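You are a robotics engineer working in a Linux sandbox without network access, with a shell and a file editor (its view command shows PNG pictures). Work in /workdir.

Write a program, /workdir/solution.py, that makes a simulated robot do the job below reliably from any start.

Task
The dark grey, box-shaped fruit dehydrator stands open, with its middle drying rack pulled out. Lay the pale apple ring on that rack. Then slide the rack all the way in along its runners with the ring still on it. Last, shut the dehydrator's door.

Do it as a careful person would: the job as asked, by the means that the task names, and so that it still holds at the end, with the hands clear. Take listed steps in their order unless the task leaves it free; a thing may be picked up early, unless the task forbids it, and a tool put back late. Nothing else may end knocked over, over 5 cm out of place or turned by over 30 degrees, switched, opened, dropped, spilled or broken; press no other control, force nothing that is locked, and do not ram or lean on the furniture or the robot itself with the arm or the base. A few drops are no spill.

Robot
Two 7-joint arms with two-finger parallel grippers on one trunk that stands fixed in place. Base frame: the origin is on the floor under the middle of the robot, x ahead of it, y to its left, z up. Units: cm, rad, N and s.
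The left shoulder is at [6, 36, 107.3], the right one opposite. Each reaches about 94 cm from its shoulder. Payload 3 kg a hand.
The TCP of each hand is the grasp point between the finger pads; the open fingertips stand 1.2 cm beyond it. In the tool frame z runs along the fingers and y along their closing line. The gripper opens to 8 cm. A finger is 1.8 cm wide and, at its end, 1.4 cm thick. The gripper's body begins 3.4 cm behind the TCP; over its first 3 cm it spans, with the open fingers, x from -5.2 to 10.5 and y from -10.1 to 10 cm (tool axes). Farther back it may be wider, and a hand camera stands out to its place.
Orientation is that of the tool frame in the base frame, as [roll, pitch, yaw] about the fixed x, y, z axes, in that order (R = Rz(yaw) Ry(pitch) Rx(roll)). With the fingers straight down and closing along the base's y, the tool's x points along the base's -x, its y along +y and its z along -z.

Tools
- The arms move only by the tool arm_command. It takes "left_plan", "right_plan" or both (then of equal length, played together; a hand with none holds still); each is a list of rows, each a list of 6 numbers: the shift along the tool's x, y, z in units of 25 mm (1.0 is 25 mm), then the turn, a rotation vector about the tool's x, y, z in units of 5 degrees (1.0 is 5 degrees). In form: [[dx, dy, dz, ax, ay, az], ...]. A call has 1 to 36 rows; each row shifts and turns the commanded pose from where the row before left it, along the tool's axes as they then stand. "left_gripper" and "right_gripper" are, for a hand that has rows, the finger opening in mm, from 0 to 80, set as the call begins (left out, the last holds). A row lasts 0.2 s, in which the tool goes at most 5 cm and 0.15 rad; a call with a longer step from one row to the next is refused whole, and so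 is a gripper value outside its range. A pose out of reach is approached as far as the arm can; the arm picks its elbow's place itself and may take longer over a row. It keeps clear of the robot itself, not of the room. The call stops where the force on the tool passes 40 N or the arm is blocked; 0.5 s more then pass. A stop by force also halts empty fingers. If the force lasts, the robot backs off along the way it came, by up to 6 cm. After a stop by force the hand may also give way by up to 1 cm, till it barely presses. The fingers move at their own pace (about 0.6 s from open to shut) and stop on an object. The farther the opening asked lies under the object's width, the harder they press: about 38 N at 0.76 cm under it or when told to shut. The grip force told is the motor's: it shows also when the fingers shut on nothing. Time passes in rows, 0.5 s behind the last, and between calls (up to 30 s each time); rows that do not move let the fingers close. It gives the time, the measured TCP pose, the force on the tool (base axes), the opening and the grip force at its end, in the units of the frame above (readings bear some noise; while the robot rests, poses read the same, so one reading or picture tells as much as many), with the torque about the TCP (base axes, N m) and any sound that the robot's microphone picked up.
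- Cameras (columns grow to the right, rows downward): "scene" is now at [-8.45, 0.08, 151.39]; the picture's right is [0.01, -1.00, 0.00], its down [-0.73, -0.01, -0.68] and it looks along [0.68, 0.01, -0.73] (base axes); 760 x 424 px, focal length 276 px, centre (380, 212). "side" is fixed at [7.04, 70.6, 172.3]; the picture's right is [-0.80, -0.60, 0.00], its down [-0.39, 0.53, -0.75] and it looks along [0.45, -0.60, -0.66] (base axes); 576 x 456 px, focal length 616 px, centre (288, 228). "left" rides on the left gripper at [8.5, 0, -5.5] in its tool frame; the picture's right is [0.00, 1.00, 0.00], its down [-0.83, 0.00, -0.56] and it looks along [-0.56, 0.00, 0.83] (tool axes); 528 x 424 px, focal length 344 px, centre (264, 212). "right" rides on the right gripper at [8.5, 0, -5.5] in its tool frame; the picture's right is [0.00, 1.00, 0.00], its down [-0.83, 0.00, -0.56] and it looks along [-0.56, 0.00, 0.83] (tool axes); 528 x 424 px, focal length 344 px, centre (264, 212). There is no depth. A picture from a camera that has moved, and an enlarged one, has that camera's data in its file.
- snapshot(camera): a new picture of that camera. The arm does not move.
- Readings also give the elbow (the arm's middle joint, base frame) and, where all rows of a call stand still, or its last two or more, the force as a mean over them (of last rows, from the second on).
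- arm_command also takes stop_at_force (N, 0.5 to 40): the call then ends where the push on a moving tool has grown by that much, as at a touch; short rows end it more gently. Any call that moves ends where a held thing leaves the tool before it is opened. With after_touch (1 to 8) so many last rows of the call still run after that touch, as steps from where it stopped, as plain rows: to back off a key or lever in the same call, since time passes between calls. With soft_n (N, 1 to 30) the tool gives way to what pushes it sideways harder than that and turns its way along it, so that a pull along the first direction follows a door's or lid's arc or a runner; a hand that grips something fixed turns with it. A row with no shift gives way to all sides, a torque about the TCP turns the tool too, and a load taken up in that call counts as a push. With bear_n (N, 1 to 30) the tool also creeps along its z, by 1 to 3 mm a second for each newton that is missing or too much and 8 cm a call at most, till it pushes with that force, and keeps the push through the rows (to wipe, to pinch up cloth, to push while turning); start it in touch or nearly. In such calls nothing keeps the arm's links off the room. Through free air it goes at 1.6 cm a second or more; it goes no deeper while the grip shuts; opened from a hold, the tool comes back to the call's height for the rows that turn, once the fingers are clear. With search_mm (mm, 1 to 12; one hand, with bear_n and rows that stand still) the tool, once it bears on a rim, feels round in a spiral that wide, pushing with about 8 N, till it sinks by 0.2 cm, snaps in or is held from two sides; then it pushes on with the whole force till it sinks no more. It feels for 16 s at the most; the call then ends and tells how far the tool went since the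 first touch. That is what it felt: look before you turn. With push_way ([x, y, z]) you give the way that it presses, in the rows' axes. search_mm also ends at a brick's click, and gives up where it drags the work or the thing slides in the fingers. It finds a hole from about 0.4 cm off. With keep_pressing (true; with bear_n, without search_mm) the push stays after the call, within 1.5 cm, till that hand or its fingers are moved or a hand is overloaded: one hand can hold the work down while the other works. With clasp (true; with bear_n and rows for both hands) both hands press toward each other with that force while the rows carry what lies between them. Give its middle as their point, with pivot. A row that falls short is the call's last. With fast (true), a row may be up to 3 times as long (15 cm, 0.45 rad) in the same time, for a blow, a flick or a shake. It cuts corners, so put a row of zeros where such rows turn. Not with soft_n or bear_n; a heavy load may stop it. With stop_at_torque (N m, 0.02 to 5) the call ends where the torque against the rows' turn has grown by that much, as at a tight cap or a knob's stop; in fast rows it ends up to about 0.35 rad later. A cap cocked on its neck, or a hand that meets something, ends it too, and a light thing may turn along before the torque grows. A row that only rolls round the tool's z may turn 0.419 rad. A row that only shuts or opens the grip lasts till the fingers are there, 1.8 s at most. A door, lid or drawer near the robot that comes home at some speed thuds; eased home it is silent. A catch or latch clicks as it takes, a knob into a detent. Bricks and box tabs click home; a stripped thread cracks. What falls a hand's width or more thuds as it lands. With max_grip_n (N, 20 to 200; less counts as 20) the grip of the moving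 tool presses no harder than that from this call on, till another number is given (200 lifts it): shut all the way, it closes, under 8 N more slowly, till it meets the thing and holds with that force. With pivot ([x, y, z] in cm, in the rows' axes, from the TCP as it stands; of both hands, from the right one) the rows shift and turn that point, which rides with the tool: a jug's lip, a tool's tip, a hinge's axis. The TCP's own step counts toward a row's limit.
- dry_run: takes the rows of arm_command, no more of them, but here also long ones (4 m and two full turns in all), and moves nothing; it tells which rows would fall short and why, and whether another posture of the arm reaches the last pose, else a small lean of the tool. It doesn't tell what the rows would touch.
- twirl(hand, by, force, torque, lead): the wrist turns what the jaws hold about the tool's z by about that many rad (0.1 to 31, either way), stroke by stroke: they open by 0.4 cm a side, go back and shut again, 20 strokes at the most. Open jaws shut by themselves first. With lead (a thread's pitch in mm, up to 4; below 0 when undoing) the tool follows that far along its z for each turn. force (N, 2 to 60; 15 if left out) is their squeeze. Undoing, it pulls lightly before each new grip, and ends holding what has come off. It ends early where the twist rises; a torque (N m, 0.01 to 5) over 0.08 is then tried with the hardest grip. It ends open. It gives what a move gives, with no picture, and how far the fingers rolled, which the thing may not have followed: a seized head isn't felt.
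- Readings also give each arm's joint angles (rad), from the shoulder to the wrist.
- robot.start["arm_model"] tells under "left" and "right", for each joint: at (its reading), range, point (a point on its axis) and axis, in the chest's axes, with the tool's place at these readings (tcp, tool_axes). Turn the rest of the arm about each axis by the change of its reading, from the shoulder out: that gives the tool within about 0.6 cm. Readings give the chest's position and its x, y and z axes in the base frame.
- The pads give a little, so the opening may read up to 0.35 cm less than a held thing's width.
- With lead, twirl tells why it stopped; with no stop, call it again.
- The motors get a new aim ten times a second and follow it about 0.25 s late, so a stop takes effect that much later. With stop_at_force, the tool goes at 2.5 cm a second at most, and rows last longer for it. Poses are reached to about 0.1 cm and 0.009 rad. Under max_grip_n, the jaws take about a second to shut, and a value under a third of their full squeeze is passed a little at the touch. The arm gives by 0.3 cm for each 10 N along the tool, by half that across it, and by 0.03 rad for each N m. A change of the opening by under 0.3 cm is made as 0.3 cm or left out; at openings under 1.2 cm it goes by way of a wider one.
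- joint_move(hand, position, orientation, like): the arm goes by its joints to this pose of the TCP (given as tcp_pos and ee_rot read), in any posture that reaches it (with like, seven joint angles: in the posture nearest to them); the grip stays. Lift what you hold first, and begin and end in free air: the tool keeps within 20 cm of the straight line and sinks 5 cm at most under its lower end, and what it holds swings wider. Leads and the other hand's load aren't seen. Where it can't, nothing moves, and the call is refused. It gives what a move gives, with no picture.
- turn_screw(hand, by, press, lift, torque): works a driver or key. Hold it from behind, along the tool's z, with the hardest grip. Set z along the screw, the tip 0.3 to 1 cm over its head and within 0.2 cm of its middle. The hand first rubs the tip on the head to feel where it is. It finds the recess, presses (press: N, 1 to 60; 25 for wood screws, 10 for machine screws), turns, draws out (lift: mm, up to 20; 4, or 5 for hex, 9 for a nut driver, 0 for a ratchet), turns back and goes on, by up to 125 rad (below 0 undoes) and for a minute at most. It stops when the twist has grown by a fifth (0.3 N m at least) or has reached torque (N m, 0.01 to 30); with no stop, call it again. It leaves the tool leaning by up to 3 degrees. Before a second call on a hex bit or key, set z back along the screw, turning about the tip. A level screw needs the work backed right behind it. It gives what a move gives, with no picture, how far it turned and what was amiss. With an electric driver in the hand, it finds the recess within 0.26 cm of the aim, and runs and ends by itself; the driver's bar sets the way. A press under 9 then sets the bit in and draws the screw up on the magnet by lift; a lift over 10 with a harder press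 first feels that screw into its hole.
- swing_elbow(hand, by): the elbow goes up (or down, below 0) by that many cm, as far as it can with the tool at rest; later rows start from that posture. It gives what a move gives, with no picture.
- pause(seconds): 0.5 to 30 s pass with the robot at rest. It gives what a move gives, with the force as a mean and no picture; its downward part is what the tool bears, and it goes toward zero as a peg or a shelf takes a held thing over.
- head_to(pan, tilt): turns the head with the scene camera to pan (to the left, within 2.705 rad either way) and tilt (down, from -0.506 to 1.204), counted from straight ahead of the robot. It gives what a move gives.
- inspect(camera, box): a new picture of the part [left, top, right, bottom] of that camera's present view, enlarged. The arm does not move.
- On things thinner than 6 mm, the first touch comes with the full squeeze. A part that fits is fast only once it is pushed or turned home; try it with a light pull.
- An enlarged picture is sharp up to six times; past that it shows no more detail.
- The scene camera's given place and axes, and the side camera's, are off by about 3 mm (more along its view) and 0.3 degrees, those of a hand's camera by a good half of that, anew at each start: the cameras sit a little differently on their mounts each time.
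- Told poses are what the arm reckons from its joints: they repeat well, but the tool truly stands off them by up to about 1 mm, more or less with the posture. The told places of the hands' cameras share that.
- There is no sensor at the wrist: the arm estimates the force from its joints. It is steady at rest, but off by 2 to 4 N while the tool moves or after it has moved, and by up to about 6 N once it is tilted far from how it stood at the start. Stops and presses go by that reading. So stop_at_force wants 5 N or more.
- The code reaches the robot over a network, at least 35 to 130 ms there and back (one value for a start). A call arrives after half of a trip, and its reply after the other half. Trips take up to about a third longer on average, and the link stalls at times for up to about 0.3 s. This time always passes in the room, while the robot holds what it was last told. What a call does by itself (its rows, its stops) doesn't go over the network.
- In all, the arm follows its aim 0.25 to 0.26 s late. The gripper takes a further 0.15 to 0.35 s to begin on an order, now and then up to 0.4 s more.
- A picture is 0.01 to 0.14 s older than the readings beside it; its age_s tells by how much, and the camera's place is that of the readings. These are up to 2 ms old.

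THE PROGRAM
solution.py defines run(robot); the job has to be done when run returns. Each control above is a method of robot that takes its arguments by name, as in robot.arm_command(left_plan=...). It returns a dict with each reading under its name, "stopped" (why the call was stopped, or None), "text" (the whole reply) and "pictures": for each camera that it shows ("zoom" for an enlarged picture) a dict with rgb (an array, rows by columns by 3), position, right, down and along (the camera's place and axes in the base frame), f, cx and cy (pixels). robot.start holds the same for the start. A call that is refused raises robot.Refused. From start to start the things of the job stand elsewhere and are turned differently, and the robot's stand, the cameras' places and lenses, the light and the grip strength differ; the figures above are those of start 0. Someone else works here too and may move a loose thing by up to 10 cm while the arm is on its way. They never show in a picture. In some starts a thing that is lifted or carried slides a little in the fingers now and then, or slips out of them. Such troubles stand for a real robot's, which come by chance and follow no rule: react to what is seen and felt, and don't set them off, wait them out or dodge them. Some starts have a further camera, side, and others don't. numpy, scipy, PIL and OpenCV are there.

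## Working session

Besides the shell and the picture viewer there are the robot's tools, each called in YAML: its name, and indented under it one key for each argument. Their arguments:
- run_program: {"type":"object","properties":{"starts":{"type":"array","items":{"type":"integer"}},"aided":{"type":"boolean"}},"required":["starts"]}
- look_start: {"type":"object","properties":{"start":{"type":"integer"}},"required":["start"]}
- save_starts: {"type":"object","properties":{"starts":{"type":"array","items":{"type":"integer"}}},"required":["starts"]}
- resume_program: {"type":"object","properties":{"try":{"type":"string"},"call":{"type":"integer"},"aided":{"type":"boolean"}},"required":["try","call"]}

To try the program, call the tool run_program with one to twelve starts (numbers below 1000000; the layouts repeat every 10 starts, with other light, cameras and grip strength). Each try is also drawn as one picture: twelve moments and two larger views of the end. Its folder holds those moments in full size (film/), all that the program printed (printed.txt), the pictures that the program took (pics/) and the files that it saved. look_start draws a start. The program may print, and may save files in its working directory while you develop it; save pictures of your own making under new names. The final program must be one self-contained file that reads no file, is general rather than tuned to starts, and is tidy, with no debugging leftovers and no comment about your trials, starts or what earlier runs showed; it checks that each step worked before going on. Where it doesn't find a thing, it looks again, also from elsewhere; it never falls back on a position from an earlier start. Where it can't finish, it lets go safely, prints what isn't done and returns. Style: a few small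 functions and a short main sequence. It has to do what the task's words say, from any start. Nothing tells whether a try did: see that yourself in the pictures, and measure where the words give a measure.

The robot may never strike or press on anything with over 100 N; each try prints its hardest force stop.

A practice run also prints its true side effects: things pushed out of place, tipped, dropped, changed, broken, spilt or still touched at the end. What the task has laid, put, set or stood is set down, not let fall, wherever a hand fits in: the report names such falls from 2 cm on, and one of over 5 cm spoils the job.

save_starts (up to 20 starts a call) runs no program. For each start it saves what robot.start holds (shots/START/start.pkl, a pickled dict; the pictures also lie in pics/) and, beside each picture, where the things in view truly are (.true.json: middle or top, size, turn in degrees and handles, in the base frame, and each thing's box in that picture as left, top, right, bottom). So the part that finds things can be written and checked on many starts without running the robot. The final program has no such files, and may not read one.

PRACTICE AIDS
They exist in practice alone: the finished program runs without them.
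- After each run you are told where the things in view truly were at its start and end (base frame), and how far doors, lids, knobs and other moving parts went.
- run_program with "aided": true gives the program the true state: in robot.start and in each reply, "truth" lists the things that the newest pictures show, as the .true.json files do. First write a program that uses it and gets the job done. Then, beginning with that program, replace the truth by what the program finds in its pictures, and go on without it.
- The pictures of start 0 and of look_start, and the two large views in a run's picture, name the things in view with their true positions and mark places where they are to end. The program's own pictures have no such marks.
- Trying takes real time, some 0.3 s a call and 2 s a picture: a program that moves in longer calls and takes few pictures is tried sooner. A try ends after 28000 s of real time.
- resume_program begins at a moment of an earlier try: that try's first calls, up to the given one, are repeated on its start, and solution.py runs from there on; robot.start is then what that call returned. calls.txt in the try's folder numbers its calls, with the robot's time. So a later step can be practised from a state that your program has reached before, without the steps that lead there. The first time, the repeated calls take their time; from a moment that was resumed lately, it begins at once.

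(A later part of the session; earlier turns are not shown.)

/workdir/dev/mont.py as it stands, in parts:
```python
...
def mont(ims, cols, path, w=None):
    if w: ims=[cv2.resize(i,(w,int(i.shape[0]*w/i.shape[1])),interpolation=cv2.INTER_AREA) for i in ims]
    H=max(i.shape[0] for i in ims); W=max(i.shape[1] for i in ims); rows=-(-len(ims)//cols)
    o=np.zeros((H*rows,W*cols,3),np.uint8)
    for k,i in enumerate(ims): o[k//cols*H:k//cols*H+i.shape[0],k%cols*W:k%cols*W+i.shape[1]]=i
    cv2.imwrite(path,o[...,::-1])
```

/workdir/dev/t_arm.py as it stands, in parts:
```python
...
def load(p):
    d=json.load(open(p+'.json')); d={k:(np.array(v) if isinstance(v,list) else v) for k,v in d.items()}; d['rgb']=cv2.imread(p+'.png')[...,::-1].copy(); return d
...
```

```bash
cd /workdir; ls; ls dev runs; wc -l dev/p*.py; cat dev/p1_head.py dev/p2_dryer.py dev/p3_ring.py
```

```text
dev
pics
runs
shots
solution.py
start0
summ.py
dev:
a1.py
a2.py
a3.py
base.py
build.sh
calib.py
core.py
fake.py
kin.py
mont.py
overlay.py
p1_head.py
p2_dryer.py
p3_ring.py
p4_arm.py
p5_bot.py
p6_steps.py
t2.py
t_arm.py
t_dryer.py
t_ring.py

runs:
002_start0
003_start0
003_start1
003_start2
003_start3
003_start4
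003_start5
003_start6
003_start7
003_start8
003_start9
004_start0
  112 dev/p1_head.py
   99 dev/p2_dryer.py
   61 dev/p3_ring.py
  129 dev/p4_arm.py
   87 dev/p5_bot.py
  231 dev/p6_steps.py
  719 total
"""Lay the apple ring on the dehydrator's middle rack, slide the rack in and shut the door.

Lengths are in cm, angles in rad. The dehydrator's own frame has its origin at the foot of
the middle of its front, with x into it, y to its left and z up. Its state is the vector
(x, y, z, yaw, how far the rack is out, how far the door is open). A key of a route is
(x, y, z, heading, lean) of the tool, followed by the rack's and the door's state there.
"""
from functools import partial
from itertools import product

import cv2
import numpy as np
from scipy.spatial.transform import Rotation

OUT, SWING = 4, 5
HANDS = ("left", "right")
UP = np.array([0.0, 0.0, 1.0])

# The dehydrator as boxes: (what the box moves with, low corner, high corner).
PARTS = {
    "head": ("body", (0, -15, 24.15), (33.5, 15, 30.9)),
    "case": ("body", (1.6, -15, 0), (33.5, 15, 24.15)),
    "dial": ("body", (-2.8, -11, 25.2), (0, -7, 29.2)),
    "rack": ("rack", (2.35, -13.5, 10.05), (29, 13.5, 10.4)),
    "tab": ("rack", (2.0, -4, 10.2), (2.4, 4, 12.3)),
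    "door": ("door", (0.2, -29.7, 0.6), (1.35, 0, 23.4)),
    "window": ("door", (0.1, -24.5, 5.8), (0.2, -5.4, 17.6)),
    "knob": ("door", (-3.4, -28.8, 9.9), (0, -25.2, 13.5)),
}
WORKTOP = ("body", (-9, -150, -8), (45, 150, 0))
HINGE = np.array([0.0, 15.0, 0.0])
AJAR = 0.45  # the door is swung this far, then pressed home
RACK_TOP, BOARD_TOP, DRYER_TOP = 10.4, 1.4, 31.0
RING_RADIUS, RING_THICK = 3.3, 0.7
RING_SEEN, DRYER_SEEN = 3.0, 0.22  # least scores that count as seen
FINGERS = [(0, y, 0.2, 1.0) for y in (-3.5, 0, 3.5)]  # spheres (x, y, z, radius) in the tool frame


class Trouble(Exception):
    """A step could not be done."""


# ---------------------------------------------------------------- geometry

def stack(*columns):
    return np.stack(np.broadcast_arrays(*columns), -1).astype(float)


def spin(points, angle):
    """Points (..., 3) turned about the vertical."""
    x, y, z = np.moveaxis(np.asarray(points, float), -1, 0)
    c, s = np.cos(angle), np.sin(angle)
    return stack(c * x - s * y, s * x + c * y, z)


def to_base(state, points, frame="body"):
    """Points of the body, the rack or the door in the base frame."""
    if frame == "rack":
        points = points - state[..., OUT, None] * [1, 0, 0]
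    if frame == "door":
        points = spin(points, -state[..., SWING]) + HINGE
    return spin(points, state[..., 3]) + state[..., :3]


def to_part(state, points, frame="body"):
    """The inverse of to_base."""
    points = spin(points - state[..., :3], -state[..., 3])
    if frame == "rack":
        points = points + state[..., OUT, None] * [1, 0, 0]
    if frame == "door":
        points = spin(points - HINGE, state[..., SWING])
    return points


def grid(*axes):
    return np.array(list(product(*axes)), float)


def project(pic, points):
    rel = points - pic["position"]
    depth = np.maximum(rel @ pic["along"], 1e-3)
    return np.stack([pic["cx"] + pic["f"] * (rel @ pic["right"]) / depth,
                     pic["cy"] + pic["f"] * (rel @ pic["down"]) / depth], -1)


def sample(image, pixels):
    """The image's values at pixels (..., 2); zero outside of it."""
    xy = np.clip(pixels - 0.5, -9, 9999).astype(np.float32).reshape(-1, pixels.shape[-2], 2)
    values = np.concatenate([cv2.remap(image, xy[i:i + 30000], None, cv2.INTER_LINEAR)
                             for i in range(0, len(xy), 30000)])
    return values.reshape(pixels.shape[:-1] + image.shape[2:])


def lab(pic, blur):
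    rgb = cv2.GaussianBlur(pic["rgb"].astype(np.float32) / 255, (0, 0), blur)
    return cv2.cvtColor(rgb, cv2.COLOR_RGB2Lab)


def pixels_per_cm(pic, point):
    return pic["f"] / max((point - pic["position"]) @ pic["along"], 5.0)


def climb(score, guess, spread, rounds, count=300):
    """Cross-entropy search for the highest score near a guess."""
    rng, mix = np.random.default_rng(0), np.diag(np.asarray(spread, float))
    for _ in range(rounds):
        trials = guess + rng.standard_normal((count, len(mix))) @ mix
        best = trials[np.argsort(-score(trials))[:count // 10]]
        guess = best.mean(0)
        mix = np.linalg.qr(np.vstack([(best - guess) / np.sqrt(1.2 * len(best)), 0.5 * mix]), "r")
    return guess


# ---------------------------------------------------------------- seeing the dehydrator

def gradient_tensor(image):
    """Per pixel: the sums over the channels of gx*gx, gx*gy and gy*gy."""
    gy, gx = np.gradient(np.atleast_3d(image), axis=(0, 1))
    return np.dstack([(gx * gx).sum(2), (gx * gy).sum(2), (gy * gy).sum(2)])


def rough_states(pic):
    """For each worktop height, the state that best covers a speckled rack and a dark top."""
    colour = lab(pic, 0.8)
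    xx, xy, yy = cv2.split(cv2.GaussianBlur(gradient_tensor(colour[..., 0]), (0, 0), 3))
    rough = np.sqrt(np.maximum((xx + yy) / 2 - np.hypot((xx - yy) / 2, xy), 0))
    colour = lab(pic, 2)
    grey = np.clip((22 - np.hypot(colour[..., 1], colour[..., 2])) / 10, 0, 1)
    speckled = grey * np.clip(rough / 1.2 - 0.4, 0, 1) * np.clip(colour[..., 0] / 15 - 1.5, 0, 1)
    dark = grey * np.clip((55 - colour[..., 0]) / 15, 0, 1) * np.clip(1.5 - rough, 0, 1)
    rack = grid([-14, -11, -5, 1], [-12, -9, 0, 9, 12], [RACK_TOP])
    around = np.r_[grid([-19], np.linspace(-12, 12, 5), [RACK_TOP]), grid([-12, -5], [-16.5, 16.5], [RACK_TOP])]
    top = grid([3, 16, 30], [-13, 0, 13], [DRYER_TOP])
    found = []
    for height in range(74, 99, 6):
        states = grid(np.arange(30, 105, 2.5), np.arange(-65, 66, 2.5), [height],
                      np.radians(np.arange(-72, 73, 9)), [18], [np.radians(110)])
        cover = [sample(image, project(pic, to_base(states[:, None], points))).mean(1)
                 for image, points in ((speckled, rack), (speckled, around), (dark, top))]
        found.append(states[np.argmax(2 * cover[0] - cover[1] + cover[2])])
    return found


def hidden(state, points, eye):
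    """Which points the dehydrator's solid parts hide from the eye."""
    blocked = np.zeros(len(points), bool)
    for frame, low, high in (PARTS[name] for name in ("head", "case", "rack", "door")):
        start = to_part(state, points, frame)
        way = to_part(state, eye, frame) - start + 1e-9
        way /= np.linalg.norm(way, axis=1, keepdims=True)
        hits = (np.array([low, high])[:, None] - start) / way
        enter, leave = hits.min(0).max(1), hits.max(0).min(1)
        blocked |= (leave > enter + 0.05) & (leave > 2.0)
    return blocked


def outline(state, pic):
    """For each frame, short pieces (n, 2, 3) of its parts' silhouettes that the camera sees."""
    pieces = {"body": [], "rack": [], "door": []}
    for name in ("head", "case", "rack", "tab", "door", "window"):
        frame, *bounds = PARTS[name]
        eye = to_part(state, pic["position"], frame)
        facing = [eye < bounds[0], eye > bounds[1]]
        for k, a, b in product(range(3), (0, 1), (0, 1)):
            i, j = (k + 1) % 3, (k + 2) % 3
            if facing[a][i] != facing[b][j]:
                for along in np.arange(bounds[0][k] + 0.7, bounds[1][k] - 0.7, 1.0):
                    piece = np.zeros((2, 3))
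                    piece[:, i], piece[:, j], piece[:, k] = bounds[a][i], bounds[b][j], (along, along + 0.1)
                    pieces[frame].append(piece)
    for frame, found in pieces.items():
        found = np.array(found)
        points = to_base(state, found[:, 0], frame)
        inside = sample(np.ones(pic["rgb"].shape[:2], np.float32), project(pic, points)) > 0.5
        pieces[frame] = found[inside & ~hidden(state, points, pic["position"])]
    return pieces


def edge_map(pic, state, blur):
    sigma = max(blur * pixels_per_cm(pic, to_base(state, 15 * UP)), 0.8)
    return gradient_tensor(lab(pic, sigma)) * sigma ** 2


def edge_score(pic, edges, pieces, states):
    """For each state, how well the outline's pieces lie along the picture's edges (0 to 1)."""
    ends = np.hstack([to_base(states[:, None, None], part, frame) for frame, part in pieces.items()])
    if ends.shape[1] < 10:
        return np.zeros(len(states))
    ends = project(pic, ends)
    way = ends[:, :, 1] - ends[:, :, 0]
    u, v = np.moveaxis(way / (np.linalg.norm(way, axis=2, keepdims=True) + 1e-9), 2, 0)
    xx, xy, yy = np.moveaxis(sample(edges, ends[:, :, 0]), 2, 0)
    across = np.sqrt(np.abs(v * v * xx - 2 * u * v * xy + u * u * yy))
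    along = np.sqrt(np.abs(u * u * xx + 2 * u * v * xy + v * v * yy))
    return (np.maximum(across - 2 * along, 0) / (across + 4)).mean(1)


def fit_dryer(pic, state, spread):
    """The state near this one whose outline fits the picture best, and how well it does."""
    for blur, share in ((1.0, 1.0), (0.45, 0.35), (0.2, 0.12)):
        score = partial(edge_score, pic, edge_map(pic, state, blur), outline(state, pic))
        state = climb(score, state, np.multiply(spread, share), 9)
    return state, score(state[None])[0]


def scan_joint(pic, state, index):
    """The state with the rack (OUT) or the door (SWING) where in its whole travel it fits best."""
    frame, values = ("rack", np.arange(-0.5, 20.5, 0.25)) if index == OUT else ("door", np.arange(-0.02, 2.0, 0.02))
    edges, states = edge_map(pic, state, 0.25), changed(state, index, values)
    return max(states, key=lambda s: edge_score(pic, edges, {frame: outline(s, pic)[frame]}, s[None])[0])


# ---------------------------------------------------------------- seeing the ring

def circle(radius, count):
    return spin([radius, 0, 0], np.arange(count) * 2 * np.pi / count)


def ring_rim(pic, centres, radius, count):
    """Points round the silhouette of discs whose undersides are centred at centres (n, 3)."""
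    offsets = circle(radius, count)
    far_side = (centres - pic["position"]) @ offsets.T > -radius * RING_RADIUS
    return centres[:, None] + offsets + RING_THICK * far_side[..., None] * UP


def ringness(pic, colour, centres):
    """How much each place looks like an evenly pale yellow disc with a hole."""
    def at(points):
        return sample(colour, project(pic, points))
    tops = centres[:, None] + RING_THICK * UP
    flesh = at(tops + np.r_[circle(2.6, 12), circle(1.7, 6)])
    mean = flesh.mean(1, keepdims=True)
    uneven = np.linalg.norm(flesh - mean, axis=2).mean(1)
    rim = np.sort(np.linalg.norm(at(ring_rim(pic, centres, 4.0, 16)) - mean, axis=2))[:, 3]
    hole = np.linalg.norm(at(tops + circle(0.35, 4)) - mean, axis=2).max(1)
    light, red, yellow = mean[:, 0].T
    pale = (light > 25) & (yellow > 0.1 * light) & (yellow < 0.55 * light) & (red < 0.3 * yellow)
    return pale * np.minimum(rim, 1.5 * hole) / (uneven + 2)


def fit_ring(pic, centre, depth):
    """The ring's place from its rim; depth is how far off the guess may be along the view."""
    view = (centre - pic["position"]) / np.linalg.norm(centre - pic["position"])
    for blur, spread in ((0.25, 0.4), (0.07, 0.15)):
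        colour = lab(pic, max(blur * pixels_per_cm(pic, centre), 0.6))

        def score(centres):
            inner, outer = (sample(colour, project(pic, ring_rim(pic, centres, RING_RADIUS + d, 48)))
                            for d in (-blur - 0.05, blur + 0.05))
            return np.sqrt(np.linalg.norm(inner - outer, axis=2)).mean(1)
        axes = np.array([[spread, 0, 0], [0, spread, 0], spread / 0.4 * depth * view])
        centre = centre + climb(lambda t: score(centre + t @ axes), np.zeros(3), np.ones(3), 8) @ axes
    return centre


def find_ring(pic, dryer):
    """The middle of the ring's underside, or None. It may lie on the board, table, rack or top."""
    places = [grid(np.arange(-14, 36, 0.4), np.arange(-75, 76, 0.4), [0, BOARD_TOP]),
              grid(np.arange(-dryer[OUT], 30 - dryer[OUT], 0.4), np.arange(-14, 14.1, 0.4), [RACK_TOP]),
              grid(np.arange(0, 34, 0.4), np.arange(-15, 15.1, 0.4), [DRYER_TOP])]
    centres = to_base(dryer, np.concatenate(places))
    pixels = project(pic, centres)
    centres = centres[((pixels > 0) & (pixels < pic["rgb"].shape[1::-1])).all(1)]
    if len(centres) == 0:
        return None
    colour = lab(pic, 0.8)
    score = np.concatenate([ringness(pic, colour, centres[i:i + 20000]) for i in range(0, len(centres), 20000)])
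    if score.max() < RING_SEEN:
        return None
    centre = centres[score.argmax()]
    return fit_ring(pic, centre, depth=1.2 if pixels_per_cm(pic, centre) > 8 else 0.0)
```

```bash
cd /workdir; cat dev/p4_arm.py dev/p5_bot.py
```

```text
# ---------------------------------------------------------------- planning routes

def tool_axes(heading, lean):
    """The tool's rotation with level jaws and the fingers leaning from straight down toward the heading."""
    c, s = np.cos(lean), np.sin(lean)
    return np.stack([spin(axis, heading) for axis in (stack(-c, 0, -s), stack(0, 1, 0 * c), stack(s, 0, -c))], -1)


def key(dryer, point, heading, lean, frame="body"):
    """A key from a point and a heading given in one of the dehydrator's frames."""
    heading = heading + dryer[..., 3] - (frame == "door") * dryer[..., SWING]
    return stack(*to_base(dryer, np.asarray(point, float), frame).T, heading, lean, dryer[..., OUT], dryer[..., SWING])


def shifted(keys, back=0.0, up=0.0):
    """Keys drawn back along the fingers and raised."""
    heading, lean = keys[..., 3], keys[..., 4]
    out = back * np.sin(lean)
    return keys + stack(-out * np.cos(heading), -out * np.sin(heading), back * np.cos(lean) + up, 0, 0, 0, 0)


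def changed(dryer, index, value):
    return stack(*(value if i == index else column for i, column in enumerate(dryer.T)))


class Arm:
    """An arm's kinematics, for many postures at once, with spheres that wrap its links."""

    def __init__(self, start, hand):
        model, chest = start["arm_model"][hand], np.array(start["chest axes"])
        self.at, self.limits = np.array(model["at"]), np.array(model["range"]).T
        self.limits[0, 3] = 0.55  # the elbow is straight a little below this
        self.points = np.array(model["point"]) @ chest + start["chest position"]
        self.axes = np.array(model["axis"]) @ chest
        self.tcp = np.array(model["tcp"]) @ chest + start["chest position"]
        self.tool = (np.array(model["tool_axes"]) @ chest).T
        wrist, inward = self.points[4], self.axes[5] * (1 if hand == "right" else -1)
        fore = self.axes[4] * np.sign(self.axes[4] @ (wrist - self.points[3]))
        forearm = np.array([(32, 0, 7), (25, 0, 6.3), (19, 3, 6.5), (13, 7, 5.2), (7, 8, 5.2), (0, 8, 5.5), (0, 0, 5.8)])
        hand_parts = np.r_[grid([-5.2, 3.3], np.linspace(-10, 10, 7), [-3.4, -6.4, -9.4], [0]),
                           [(8.5, 0, -5.5, 2.8), (-5, 0, -12.5, 3.3), (0, 0, -13, 4.8), (0, 0, -19, 5.2), (0, 0, -25, 5.2)],
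                           FINGERS]
        self.forearm = wrist - forearm[:, :1] * fore + forearm[:, 1:2] * inward
        self.hand = self.tcp + hand_parts[:, :3] @ self.tool.T
        self.radii = np.r_[forearm[:, 2], hand_parts[:, 3]]

    def forward(self, angles):
        """The TCP, the tool's axes, the Jacobian and the spheres' centres."""
        turn, shift = np.tile(np.eye(3), (len(angles), 1, 1)), np.zeros((len(angles), 3))
        points, axes, links = [], [], []
        for point, axis, angle in zip(self.points, self.axes, (angles - self.at).T):
            points.append(turn @ point + shift)
            axes.append(turn @ axis)
            turn = turn @ Rotation.from_rotvec(np.outer(angle, axis)).as_matrix()
            shift = points[-1] - turn @ point
            links.append((turn.transpose(0, 2, 1), shift[:, None]))
        tcp, axes = turn @ self.tcp + shift, np.stack(axes, 1)
        jacobian = np.dstack([np.cross(axes, tcp[:, None] - np.stack(points, 1)) / 100, axes])
        spheres = np.hstack([self.forearm @ links[4][0] + links[4][1], self.hand @ links[6][0] + links[6][1]])
        return tcp, turn @ self.tool, jacobian.transpose(0, 2, 1), spheres

    def track(self, angles, keys):
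        """Least joint motion to the keys: the angles, by how many cm they miss, the spheres' centres."""
        goal = tool_axes(keys[:, 3], keys[:, 4])
        for last in (False, False, True):
            tcp, axes, jacobian, spheres = self.forward(angles)
            twist = np.cross(axes, goal, axis=1).sum(2) / 2
            error = np.c_[(keys[:, :3] - tcp) / 100, twist]
            if last:
                return angles, np.linalg.norm(error * [100, 100, 100, 30, 30, 30], axis=1), spheres
            pull = np.linalg.solve(jacobian @ jacobian.transpose(0, 2, 1) + 2e-4 * np.eye(6), error[..., None])
            angles = np.clip(angles + (jacobian * pull).sum(1).clip(-0.4, 0.4), *(self.limits + [[0.08], [-0.08]]))


def clearance(dryer, keys, points, boxes):
    """How far points (n, m, 3) are outside of the nearest box, with rack and door as at the keys."""
    states = changed(changed(dryer, OUT, keys[:, 5]), SWING, keys[:, 6])[:, None]
    local = {frame: to_part(states, points, frame) for frame in ("body", "rack", "door")}
    nearest = np.full(points.shape[:2], np.inf)
    for frame, low, high in boxes:
        outside = np.maximum(low - local[frame], local[frame] - high)
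        nearest = np.minimum(nearest, np.linalg.norm(outside.clip(0), axis=2) + outside.max(2).clip(None, 0))
    return nearest


def rehearse(arm, angles, dryer, routes, boxes):
    """For routes (n, keys, 7): a cost for tightness and length, and whether each can be driven."""
    angles = np.tile(angles, (len(routes), 1))
    cost, sound = np.zeros(len(routes)), np.ones(len(routes), bool)
    for first, second in zip(routes.transpose(1, 0, 2), routes.transpose(1, 0, 2)[1:]):
        length = np.linalg.norm((second - first)[:, :5] * [1, 1, 1, 25, 25], axis=1)
        room, miss = np.full((len(routes), len(arm.radii)), np.inf), np.zeros(len(routes))
        for share in np.linspace(0, 1, 2 + int(np.median(length) / 4))[1:]:
            keys = first + share * (second - first)
            angles, error, spheres = arm.track(angles, keys)
            room = np.minimum(room, clearance(dryer, keys, spheres, boxes) - arm.radii)
            miss = np.maximum(miss, error)
        body, fingers = room[:, :-len(FINGERS)].min(1), room[:, -len(FINGERS):].min(1)
        strain = (0.25 - np.abs(angles[:, None] - arm.limits).min(1)).clip(0).sum(1)
        cost += (3.5 - body).clip(0) ** 2 + (2.5 - fingers).clip(0) ** 2 + 8 * miss + 3 * strain + length / 60
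        sound &= (body > 0.3) & (miss < 0.6)
    return cost, sound


def plan(bot, dryer, hands, route, guess=(), spread=(), avoid=()):
    """Choose a hand and the free numbers of route(*numbers) -> (keys, cost). Gives hand and keys.

    The first key draws the hand back and up from where it is, as far as that needs.
    """
    boxes = [*PARTS.values(), WORKTOP, *avoid]
    options = []
    for hand in hands:
        here, angles = np.r_[bot.pose(hand), dryer[OUT:]], bot.reading[hand + "_joint angles"]

        def judge(trials):
            keys, cost = route(*trials.T[2:])
            lift = shifted(here, *np.abs(trials.T[:2]))
            routes = np.stack(np.broadcast_arrays(here, lift, *keys), 1)
            effort, sound = rehearse(bot.arms[hand], angles, dryer, routes, boxes)
            return cost + effort + 20 * ~sound, sound, routes
        best = climb(lambda t: -judge(t)[0], np.r_[0, 0, guess], np.r_[12, 12, spread], 8 if len(guess) else 4, 120)
        (cost,), (sound,), (keys,) = judge(best[None])
        if sound:
            options.append((cost, hand, list(keys[1:])))
    if not options:
        raise Trouble("no arm has a clear way there")
    return min(options, key=lambda option: option[0])[1:]


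# ---------------------------------------------------------------- driving the robot

class Bot:
    """The robot with its latest readings."""

    def __init__(self, robot):
        self.robot, self.reading = robot, robot.start
        self.arms = {hand: Arm(robot.start, hand) for hand in HANDS}

    def axes(self, hand):
        return Rotation.from_euler("xyz", self.reading[hand + "_ee_rot"]).as_matrix()

    def pose(self, hand):
        axes = self.axes(hand)
        heading, lean = np.arctan2(-axes[0, 1], axes[1, 1]), np.arctan2(-axes[2, 0], -axes[2, 2])
        return np.r_[self.reading[hand + "_tcp_pos"], heading, lean]

    def command(self, hand, rows, **options):
        self.reading = self.robot.arm_command(**{hand + "_plan": rows}, **options)
        return not self.reading["stopped"]

    def follow(self, hand, keys, step=2.5, **options):
        """Move through the keys at step cm a row. False if the move was stopped or fell short."""
        poses = [self.pose(hand)]
        for goal in np.array(keys)[:, :5]:
            way = goal - poses[-1]
            count = int(np.ceil(max(np.linalg.norm(way[:3]) / step, np.linalg.norm(way[3:]) / 0.09, 1)))
            poses += list(np.linspace(poses[-1], goal, count + 1)[1:])
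        poses = np.array(poses)
        axes = tool_axes(poses[:, 3], poses[:, 4])
        axes[0] = self.axes(hand)
        turns = Rotation.from_matrix(axes[:-1].transpose(0, 2, 1) @ axes[1:]).as_rotvec(degrees=True)
        rows = np.c_[np.einsum("nij,ni->nj", axes[:-1], np.diff(poses[:, :3], axis=0)) / 2.5, turns / 5].tolist()
        done = all(self.command(hand, rows[i:i + 36], **options) for i in range(0, len(rows), 36))
        return done and np.linalg.norm(self.pose(hand)[:3] - poses[-1, :3]) < 1.5

    def move(self, hand, keys, step=2.5, **options):
        if not self.follow(hand, keys, step, **options):
            raise Trouble(f"the {hand} hand did not get where it was sent ({self.reading['stopped']})")

    def touch(self, hand, keys, force, step=0.15):
        """Creep through the keys. True if something was felt on the way."""
        self.follow(hand, keys, step, stop_at_force=force)
        return bool(self.reading["stopped"])

    def jaws(self, hand, mm):
        """Open or shut the fingers gently. Gives the opening in cm."""
        if abs(self.reading[hand + "_finger_gap"] - mm / 10) > 0.2:
            self.command(hand, [[0.0] * 6] * 6, max_grip_n=20, **{hand + "_gripper": mm})
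        return self.reading[hand + "_finger_gap"]

    def picture(self, camera):
        return self.robot.snapshot(camera=camera)["pictures"][camera]

    def head_picture(self, pan):
        self.reading = self.robot.head_to(pan=float(pan), tilt=0.7)
        return self.picture("scene")


def park(bot, hand, dryer=None):
    """Bring a hand high up to its own side, out of the head camera's view."""
    rest, here = np.array([32, 50 if hand == "left" else -50, 130, 0, 0]), bot.pose(hand)
    if np.linalg.norm(here - rest) < 2:
        return
    if dryer is None:
        bot.move(hand, [np.r_[here[:2], max(here[2], rest[2]), here[3:]], rest], step=3)
    else:
        bot.move(hand, plan(bot, dryer, [hand], lambda: ([np.r_[rest, dryer[OUT:]]], 0))[1], step=3)


def prepare(bot, dryer, route, guess, spread, avoid=(), hands=HANDS):
    """Plan a route for the better hand and park the other one."""
    hand, keys = plan(bot, dryer, hands, route, guess, spread, avoid)
    park(bot, HANDS[hand == "left"], dryer)
    return hand, keys


def hand_picture(bot, dryer, point, lean):
    """A picture by either hand from about this point of the dehydrator's frame."""
    def route(x, y, z, heading):
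        view = key(dryer, np.add(point, stack(x, y, z)), heading, lean)
        return [view], (x * x + y * y + z * z) / 8 + 8 * heading ** 2
    hand, keys = prepare(bot, dryer, route, [0, 0, 0, 0], [3, 3, 2, 0.2])
    bot.move(hand, keys, step=3, **{hand + "_gripper": 80})
    return bot.picture(hand)
```

```bash
cd /workdir; cat dev/p6_steps.py dev/fake.py dev/build.sh
```

```text
# ---------------------------------------------------------------- looking for things

def spot_dryer(bot):
    """A first estimate of the dehydrator's state from the head camera."""
    for pan in (0.0, 0.5, -0.5):
        pic = bot.head_picture(pan)
        fits = [fit_dryer(pic, state, [2, 2, 2, 0.08, 0.5, 0.08]) for state in rough_states(pic)]
        state, quality = max(fits, key=lambda fit: fit[1])
        if quality > DRYER_SEEN:
            return state
    raise Trouble("the dehydrator was not found")


def survey(bot, dryer, joint=None):
    """The dehydrator's state measured by a hand camera; joint names a part that may have moved far."""
    for point, doubt in (((-30, -5, 44), 1), ((-32, -10, 42), 3), ((-28, 2, 46), 3)):
        pic = hand_picture(bot, dryer, point, 0.2)
        guess = dryer if joint is None else scan_joint(pic, dryer, joint)
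        state, quality = fit_dryer(pic, guess, np.multiply([1, 1, 1, 0.03, 0.4, 0.02], doubt))
        if quality > DRYER_SEEN:
            return state
    raise Trouble("the dehydrator could not be made out from close by")


def ring_views(bot, dryer):
    """Pictures that may show the ring: from where the cameras are, then from over the table."""
    yield bot.head_picture(np.arctan2(*to_base(dryer, 1.5 * HINGE)[1::-1]))
    for hand in HANDS:
        yield bot.picture(hand)
    for point in ((-12, 38, 38), (-14, 58, 40), (-24, 0, 38), (-12, -36, 38), (0, 32, 40)):
        try:
            yield hand_picture(bot, dryer, point, 0.15)
        except Trouble:
            continue


def search_ring(bot, dryer):
    for pic in ring_views(bot, dryer):
        ring = find_ring(pic, dryer)
        if ring is not None:
            return ring
    raise Trouble("the apple ring was not found")


def on_rack(dryer, ring):
    """Whether the ring lies on the rack, clear of its edges and its tab."""
    if ring is None:
        return False
    x, y, z = to_part(dryer, ring, "rack")
    return 5 < x < 26 and abs(y) < 10 and abs(z - RACK_TOP) < 2


# ---------------------------------------------------------------- laying the ring

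def ring_route(dryer, ring):
    """Keys: high over the ring, close over it, grasp, lifted, two to cross the door, over the rack, laid."""
    x, y, z = to_part(dryer, ring)

    def route(heading, lean, lay_heading, lay_x, lay_y, cross_x, cross_z):
        lean, lay_x, lay_y = lean.clip(0, 0.5), lay_x.clip(7.5, 12), lay_y.clip(-7, 7)
        tip = 1.2 * np.cos(lean) + 0.9 * np.sin(lean)
        grasp = key(dryer, stack(x, y, z + tip), heading, lean)
        lay = key(dryer, stack(lay_x, lay_y, RACK_TOP + tip), lay_heading, lean, "rack")
        keys = [shifted(grasp, back=max(24 - z, 12)), shifted(grasp, back=8), grasp, shifted(grasp, up=4),
                key(dryer, stack(cross_x, y, np.maximum(cross_z, z + 5)), heading, lean),
                key(dryer, stack(cross_x, lay_y, cross_z), lay_heading, lean), shifted(lay, up=3), lay]
        return keys, 25 * lean ** 2 + ((lay_x - 9) ** 2 + lay_y ** 2) / 40 + (cross_x + 3).clip(None, 0) ** 2 / 20
    return route


def pick_ring(bot, dryer, hand, keys, ring):
    """Come down on the ring, looking again on the way, and shut on it. False if that has to start over."""
    lift, high, close, grasp = keys
    bot.move(hand, [lift], **{hand + "_gripper": 80})
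    drift = np.zeros(7)
    for stop, guard in ((high, {}), (close, {"stop_at_force": 10})):
        if not bot.follow(hand, [stop + drift], **guard):
            return False
        seen = find_ring(bot.picture(hand), dryer)
        if seen is None or np.linalg.norm((seen - ring)[:2]) > 3:
            return False
        drift[:3] = seen - ring
    grasp = grasp + drift
    if not bot.follow(hand, [shifted(grasp, back=6), shifted(grasp, up=1.8)], stop_at_force=8):
        return False
    bot.touch(hand, [shifted(grasp, up=-0.9)], force=6, step=0.25)
    here = bot.pose(hand)
    if here[2] > grasp[2] + 0.55:
        return False
    bot.move(hand, [here + [0, 0, 0.08, 0, 0]])
    return holding(bot.jaws(hand, 50))


def holding(gap):
    return 2 * RING_RADIUS - 1.2 < gap < 2 * RING_RADIUS + 0.4


def carry_ring(bot, hand, keys):
    """Take the ring through the keys and set it down at the last. False if it got lost on the way."""
    trail = [bot.pose(hand)]
    for stop in keys[:-1]:
        arrived = bot.follow(hand, [stop])
        if not holding(bot.reading[hand + "_finger_gap"]):
            return False
        if not arrived:
            bot.follow(hand, trail[::-1], step=1)
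            return False
        trail.append(stop[:5])
    bot.touch(hand, [shifted(keys[-1], up=-1.2)], force=6, step=0.3)
    return holding(bot.reading[hand + "_finger_gap"])


def lay_ring(bot, dryer):
    for _ in range(8):
        ring = search_ring(bot, dryer)
        x, y, _ = to_part(dryer, ring)
        clutter = ("body", (x + 3, y + 9, 0), (x + 60, y + 60, 32))  # unknown things may stand behind the ring
        hand, keys = prepare(bot, dryer, ring_route(dryer, ring), [0, 0.15, -0.4, 9, 2, -6, 31],
                             [0.7, 0.2, 0.5, 1, 3, 4, 4], avoid=[clutter])
        laid = pick_ring(bot, dryer, hand, keys[:4], ring) and carry_ring(bot, hand, keys[4:])
        bot.jaws(hand, 80)
        here = np.r_[bot.pose(hand), dryer[OUT:]]
        if here[2] < dryer[2] + 20:
            bot.move(hand, [shifted(here, up=2), shifted(here, back=8, up=2)], step=1.5)
        if laid and on_rack(dryer, find_ring(bot.picture(hand), dryer)):
            return
    raise Trouble("the apple ring could not be brought to the rack")


# ---------------------------------------------------------------- rack and door

def fingertip_reach(heading, lean):
    """How far the shut fingertips stand ahead of the TCP toward an upright face."""
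    return (1.2 * np.sin(lean) + 0.9 * np.cos(lean)) * np.cos(heading) + 1.2 * np.abs(np.sin(heading))


def press_home(bot, hand, keys, home):
    """Push through the keys, then ease on to a little past home till the stop is felt there."""
    bot.follow(hand, keys, stop_at_force=12)
    way = (home - keys[-1])[:3]
    beyond = home + np.r_[1.5 * way / np.linalg.norm(way), 0, 0, 0, 0]
    return bot.touch(hand, [beyond], force=8) and np.linalg.norm(bot.pose(hand)[:3] - home[:3]) < 1.5


def push_rack(bot, dryer):
    """Push the rack in by its tab. Gives a picture of the inside."""
    def route(heading, lean):
        def at(out, gap):
            point = stack(PARTS["tab"][1][0] - fingertip_reach(heading, lean) - gap, 0, 11.4)
            return key(changed(dryer, OUT, out), point, heading, lean, "rack")
        start = at(dryer[OUT], 3.5)
        peer = key(changed(dryer, OUT, 0), [-14, 0, 26], heading, 0.45)
        return [shifted(start, up=16), start, at(min(1.8, dryer[OUT]), 0), at(0, 0), at(0, 9), peer], 10 * heading ** 2
    hand, (lift, above, start, near, home, back, peer) = prepare(bot, dryer, route, [0, 1.1], [0.2, 0.15])
    bot.move(hand, [lift, above], step=3, **{hand + "_gripper": 0})
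    bot.move(hand, [start], step=2)
    press_home(bot, hand, [near], home)
    bot.move(hand, [back], step=1.5)
    bot.move(hand, [peer], **{hand + "_gripper": 80})
    return bot.picture(hand)


def slide_rack_in(bot, dryer):
    dryer = survey(bot, dryer)
    for _ in range(3):
        inside = push_rack(bot, dryer)
        dryer = survey(bot, changed(dryer, OUT, 0), OUT)
        if dryer[OUT] < 0.8:
            if not on_rack(dryer, find_ring(inside, dryer)) and not on_rack(dryer, search_ring(bot, dryer)):
                raise Trouble("the apple ring is no longer on the rack")
            return dryer
    raise Trouble("the rack does not go all the way in")


def swing_door(bot, dryer):
    """Swing the door most of the way with the fingers hanging over its top edge."""
    def route(first, last, lean, radius):
        def at(share, gap):
            state = changed(dryer, SWING, dryer[SWING] + share * (AJAR - dryer[SWING]))
            point = stack(-1.3 - gap, -radius.clip(15, 26), 22)
            return key(state, point, first + share * (last - first) + state[SWING], lean, "door")
        keys = [shifted(at(0, 4), up=10), at(0, 4), *(at(share, 0) for share in np.linspace(0, 1, 7))]
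        return keys + [at(1, 2.5), shifted(at(1, 2.5), up=8)], 4 * lean ** 2 + (radius - 24) ** 2 / 30
    hand, keys = prepare(bot, dryer, route, [0, 0, 0, 24], [0.7, 0.7, 0.15, 3])
    bot.move(hand, keys[:2], step=3, **{hand + "_gripper": 0})
    bot.move(hand, keys[2:3], step=1.5)
    bot.follow(hand, keys[3:-2], stop_at_force=12)
    here = np.r_[bot.pose(hand), dryer[OUT:]]
    bot.move(hand, [shifted(here, up=8)], step=1.5)


def press_door(bot, dryer):
    """Press the door shut on its frame above the knob, with the hand well under the dial."""
    def route(heading, lean):
        def at(swing, gap):
            point = stack(PARTS["door"][1][0] - fingertip_reach(heading, lean) - gap, -27, 16.8)
            return key(changed(dryer, SWING, swing), point, heading + swing / 2, lean, "door")
        start, near = at(dryer[SWING], 4), min(0.07, dryer[SWING])
        return [shifted(start, back=5, up=10), start, at((dryer[SWING] + near) / 2, 0), at(near, 0), at(0, 0), at(0, 6)], 10 * heading ** 2
    hand, (lift, above, start, middle, near, home, back) = prepare(bot, dryer, route, [0, 1.1], [0.2, 0.15])
    bot.move(hand, [lift, above], step=3, **{hand + "_gripper": 0})
    bot.move(hand, [start], step=2)
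    felt = press_home(bot, hand, [middle, near], home)
    bot.move(hand, [back], step=1.5)
    return felt


def shut_door(bot, dryer):
    for _ in range(5):
        if dryer[SWING] > AJAR + 0.25:
            swing_door(bot, dryer)
            felt, expected = False, AJAR
        else:
            felt, expected = press_door(bot, dryer), 0
        dryer = survey(bot, changed(dryer, SWING, expected), SWING)
        if felt and dryer[SWING] < 0.04:
            return dryer
    raise Trouble("the door does not shut")


def run(robot):
    bot = Bot(robot)
    for hand in HANDS:
        park(bot, hand)
    dryer = survey(bot, spot_dryer(bot))
    lay_ring(bot, dryer)
    dryer = slide_rack_in(bot, dryer)
    dryer = shut_door(bot, dryer)
    for hand in HANDS:
        park(bot, hand, dryer)
"""Kinematic stand-in: perception replaced by truth, contacts by simple rules."""
import pickle, sys, time, numpy as np
sys.path.insert(0,'dev'); import core as C
from scipy.spatial.transform import Rotation as Rot
np.set_printoptions(suppress=True,linewidth=220,precision=2)
class Fake:
    def __init__(s,start):
        s.start=start; s.arms={h:C.Arm(start,h) for h in C.HANDS}; s.r={k:v for k,v in start.items() if k!='pictures'}; s.miss=0
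    def arm_command(s,**k):
        h='left' if 'left_plan' in k else 'right'; p=np.array(s.r[h+'_tcp_pos']); R=Rot.from_euler('xyz',s.r[h+'_ee_rot']).as_matrix(); q=np.array([s.r[h+'_joint angles']])
        for row in np.array(k[h+'_plan']):
            assert np.linalg.norm(row[:3])*2.5<=5 and np.radians(5*np.linalg.norm(row[3:]))<=.15
            p=p+R@row[:3]*2.5; R=R@Rot.from_rotvec(np.radians(5*row[3:])).as_matrix()
            key=np.r_[p,np.arctan2(-R[0,1],R[1,1]),np.arctan2(-R[2,0],-R[2,2])]
            q,e,_=s.arms[h].track(q,key[None]); s.miss=max(s.miss,e[0])
        s.r=dict(s.r); s.r[h+'_tcp_pos']=list(p); s.r[h+'_ee_rot']=list(Rot.from_matrix(R).as_euler('xyz')); s.r[h+'_joint angles']=list(q[0]); s.r['stopped']=None
        if h+'_gripper' in k: g=k[h+'_gripper']; s.r[h+'_finger_gap']=6.3 if g==50 else g/10
        return s.r
    def snapshot(s,camera): return {'pictures':{camera:None}}
    def head_to(s,**k): return s.r
def trial(start,state,ring,verbose=True):
    f=Fake(start); W={'ring':C.to_base(state,np.array(ring,float))}; out=[]
    C.spot_dryer=lambda bot:state; C.scan_joint=lambda p,d,j:d; C.fit_dryer=lambda p,d,s:(d,1)
    C.find_ring=lambda p,d:W['ring'] if 'laid' not in W else C.to_base(d,np.array([9,0,10.4]),'rack')
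    def touch(s,hand,keys,force,step=0):
        k=np.array(keys[-1]); here=s.pose(hand)
        if k[2]<here[2]-1: k[2]+=1
        else: k[:3]-=1.5*(k[:3]-here[:3])/np.linalg.norm(k[:3]-here[:3])
        if s.reading[hand+'_finger_gap']==6.3: W['laid']=1
        s.follow(hand,[k]); return True
    C.Bot.touch=touch
    def plan(bot,dryer,hands,route,guess=(),spread=(),avoid=(),**kw):
        t=time.time(); name=route.__qualname__.split('.')[0]
        hand,keys=PLAN(bot,dryer,hands,route,guess,spread,avoid,**kw)
        arm=bot.arms[hand]; q=np.array([bot.reading[hand+'_joint angles']]); K=[np.r_[bot.pose(hand),dryer[4:]]]+keys; room=[];fing=[]
        for a,b in zip(K,K[1:]):
            m=[]
            for k in np.linspace(a,b,25)[1:]:
                q,e,S=arm.track(q,k[None]); m.append(C.clearance(dryer,k[None],S,[*C.PARTS.values(),C.WORKTOP])[0]-arm.radii)
            m=np.min(m,0); room.append(m[:-3].min()); fing.append(m[-3:].min())
        L=lambda k:np.r_[C.to_part(dryer,k[:3]),np.degrees([k[3]-dryer[3],k[4]])].round().astype(int)
        if name in('hand_picture','park'): out.append('%s%s:%.0f'%(name[0],hand[0],min(room+fing)))
        else: out.append('\n   %s %s room %.1f(k%d) %s t%.0f '%(name,hand,min(room),np.argmin(room),' '.join(str(L(keys[i])) for i in {'ring_route':(3,5,8),'push_rack':(4,),'swing_door':(3,9),'press_door':(5,)}[name]),time.time()-t))
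        return hand,keys
    C.plan=plan; t=time.time()
    try: C.run(f); ok='OK'
    except C.Trouble as e: ok='TROUBLE '+str(e)
    print(np.r_[state[:2],np.degrees(state[3])],ring,ok,'miss %.1f'%f.miss,'%.0fs'%(time.time()-t),' '.join(out) if verbose or ok!='OK' else '',flush=True)
PLAN=C.plan
if __name__=='__main__':
    for i in map(int,sys.argv[1:]):
        t=pickle.load(open(f'runs/003_start{i%10}/pics.pkl','rb'))['truth']; s=np.array([*t['O'][:2],86,t['yaw'],18,np.radians(110)])
        trial(pickle.load(open(f'shots/{i}/start.pkl','rb')),s,(C.to_part(s,t['ring'])-[0,0,.3]).round(1))
cd /workdir; cat dev/p[1-6]_*.py > dev/core.py
if [ "$1" = dbg ]; then cat dev/core.py dev/dbg.py > solution.py; else cp dev/core.py solution.py; fi
```

View /workdir/start0/pics/000_side.png

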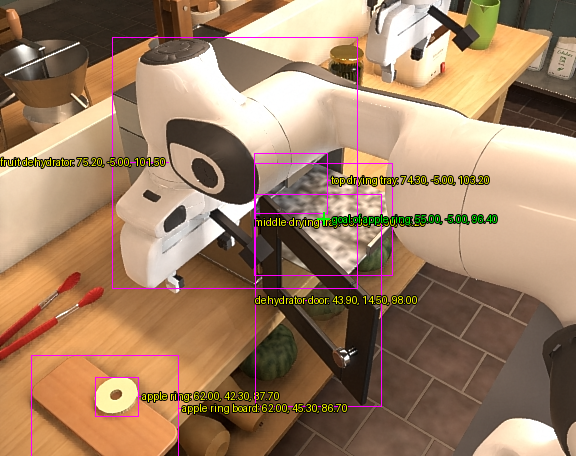

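```bash
cd /workdir; cat dev/mont.py; ls shots/1 shots/1/pics; python3 -c "
import pickle,sys
sys.path.insert(0,'dev')
from mont import mont
ims=[pickle.load(open(f'shots/{i}/start.pkl','rb'))['pictures']['scene']['rgb'] for i in (1,5,6,8)]
mont(ims,2,'pics/m.png')
"
```

```text
import numpy as np, cv2
def mont(ims, cols, path, w=None):
    if w: ims=[cv2.resize(i,(w,int(i.shape[0]*w/i.shape[1])),interpolation=cv2.INTER_AREA) for i in ims]
    H=max(i.shape[0] for i in ims); W=max(i.shape[1] for i in ims); rows=-(-len(ims)//cols)
    o=np.zeros((H*rows,W*cols,3),np.uint8)
    for k,i in enumerate(ims): o[k//cols*H:k//cols*H+i.shape[0],k%cols*W:k%cols*W+i.shape[1]]=i
    cv2.imwrite(path,o[...,::-1])
shots/1:
pics
start.pkl

shots/1/pics:
000_left.json
000_left.png
000_left.true.json
000_right.json
000_right.png
000_right.true.json
000_scene.json
000_scene.png
000_scene.true.json
000_side.json
000_side.png
000_side.true.json
```

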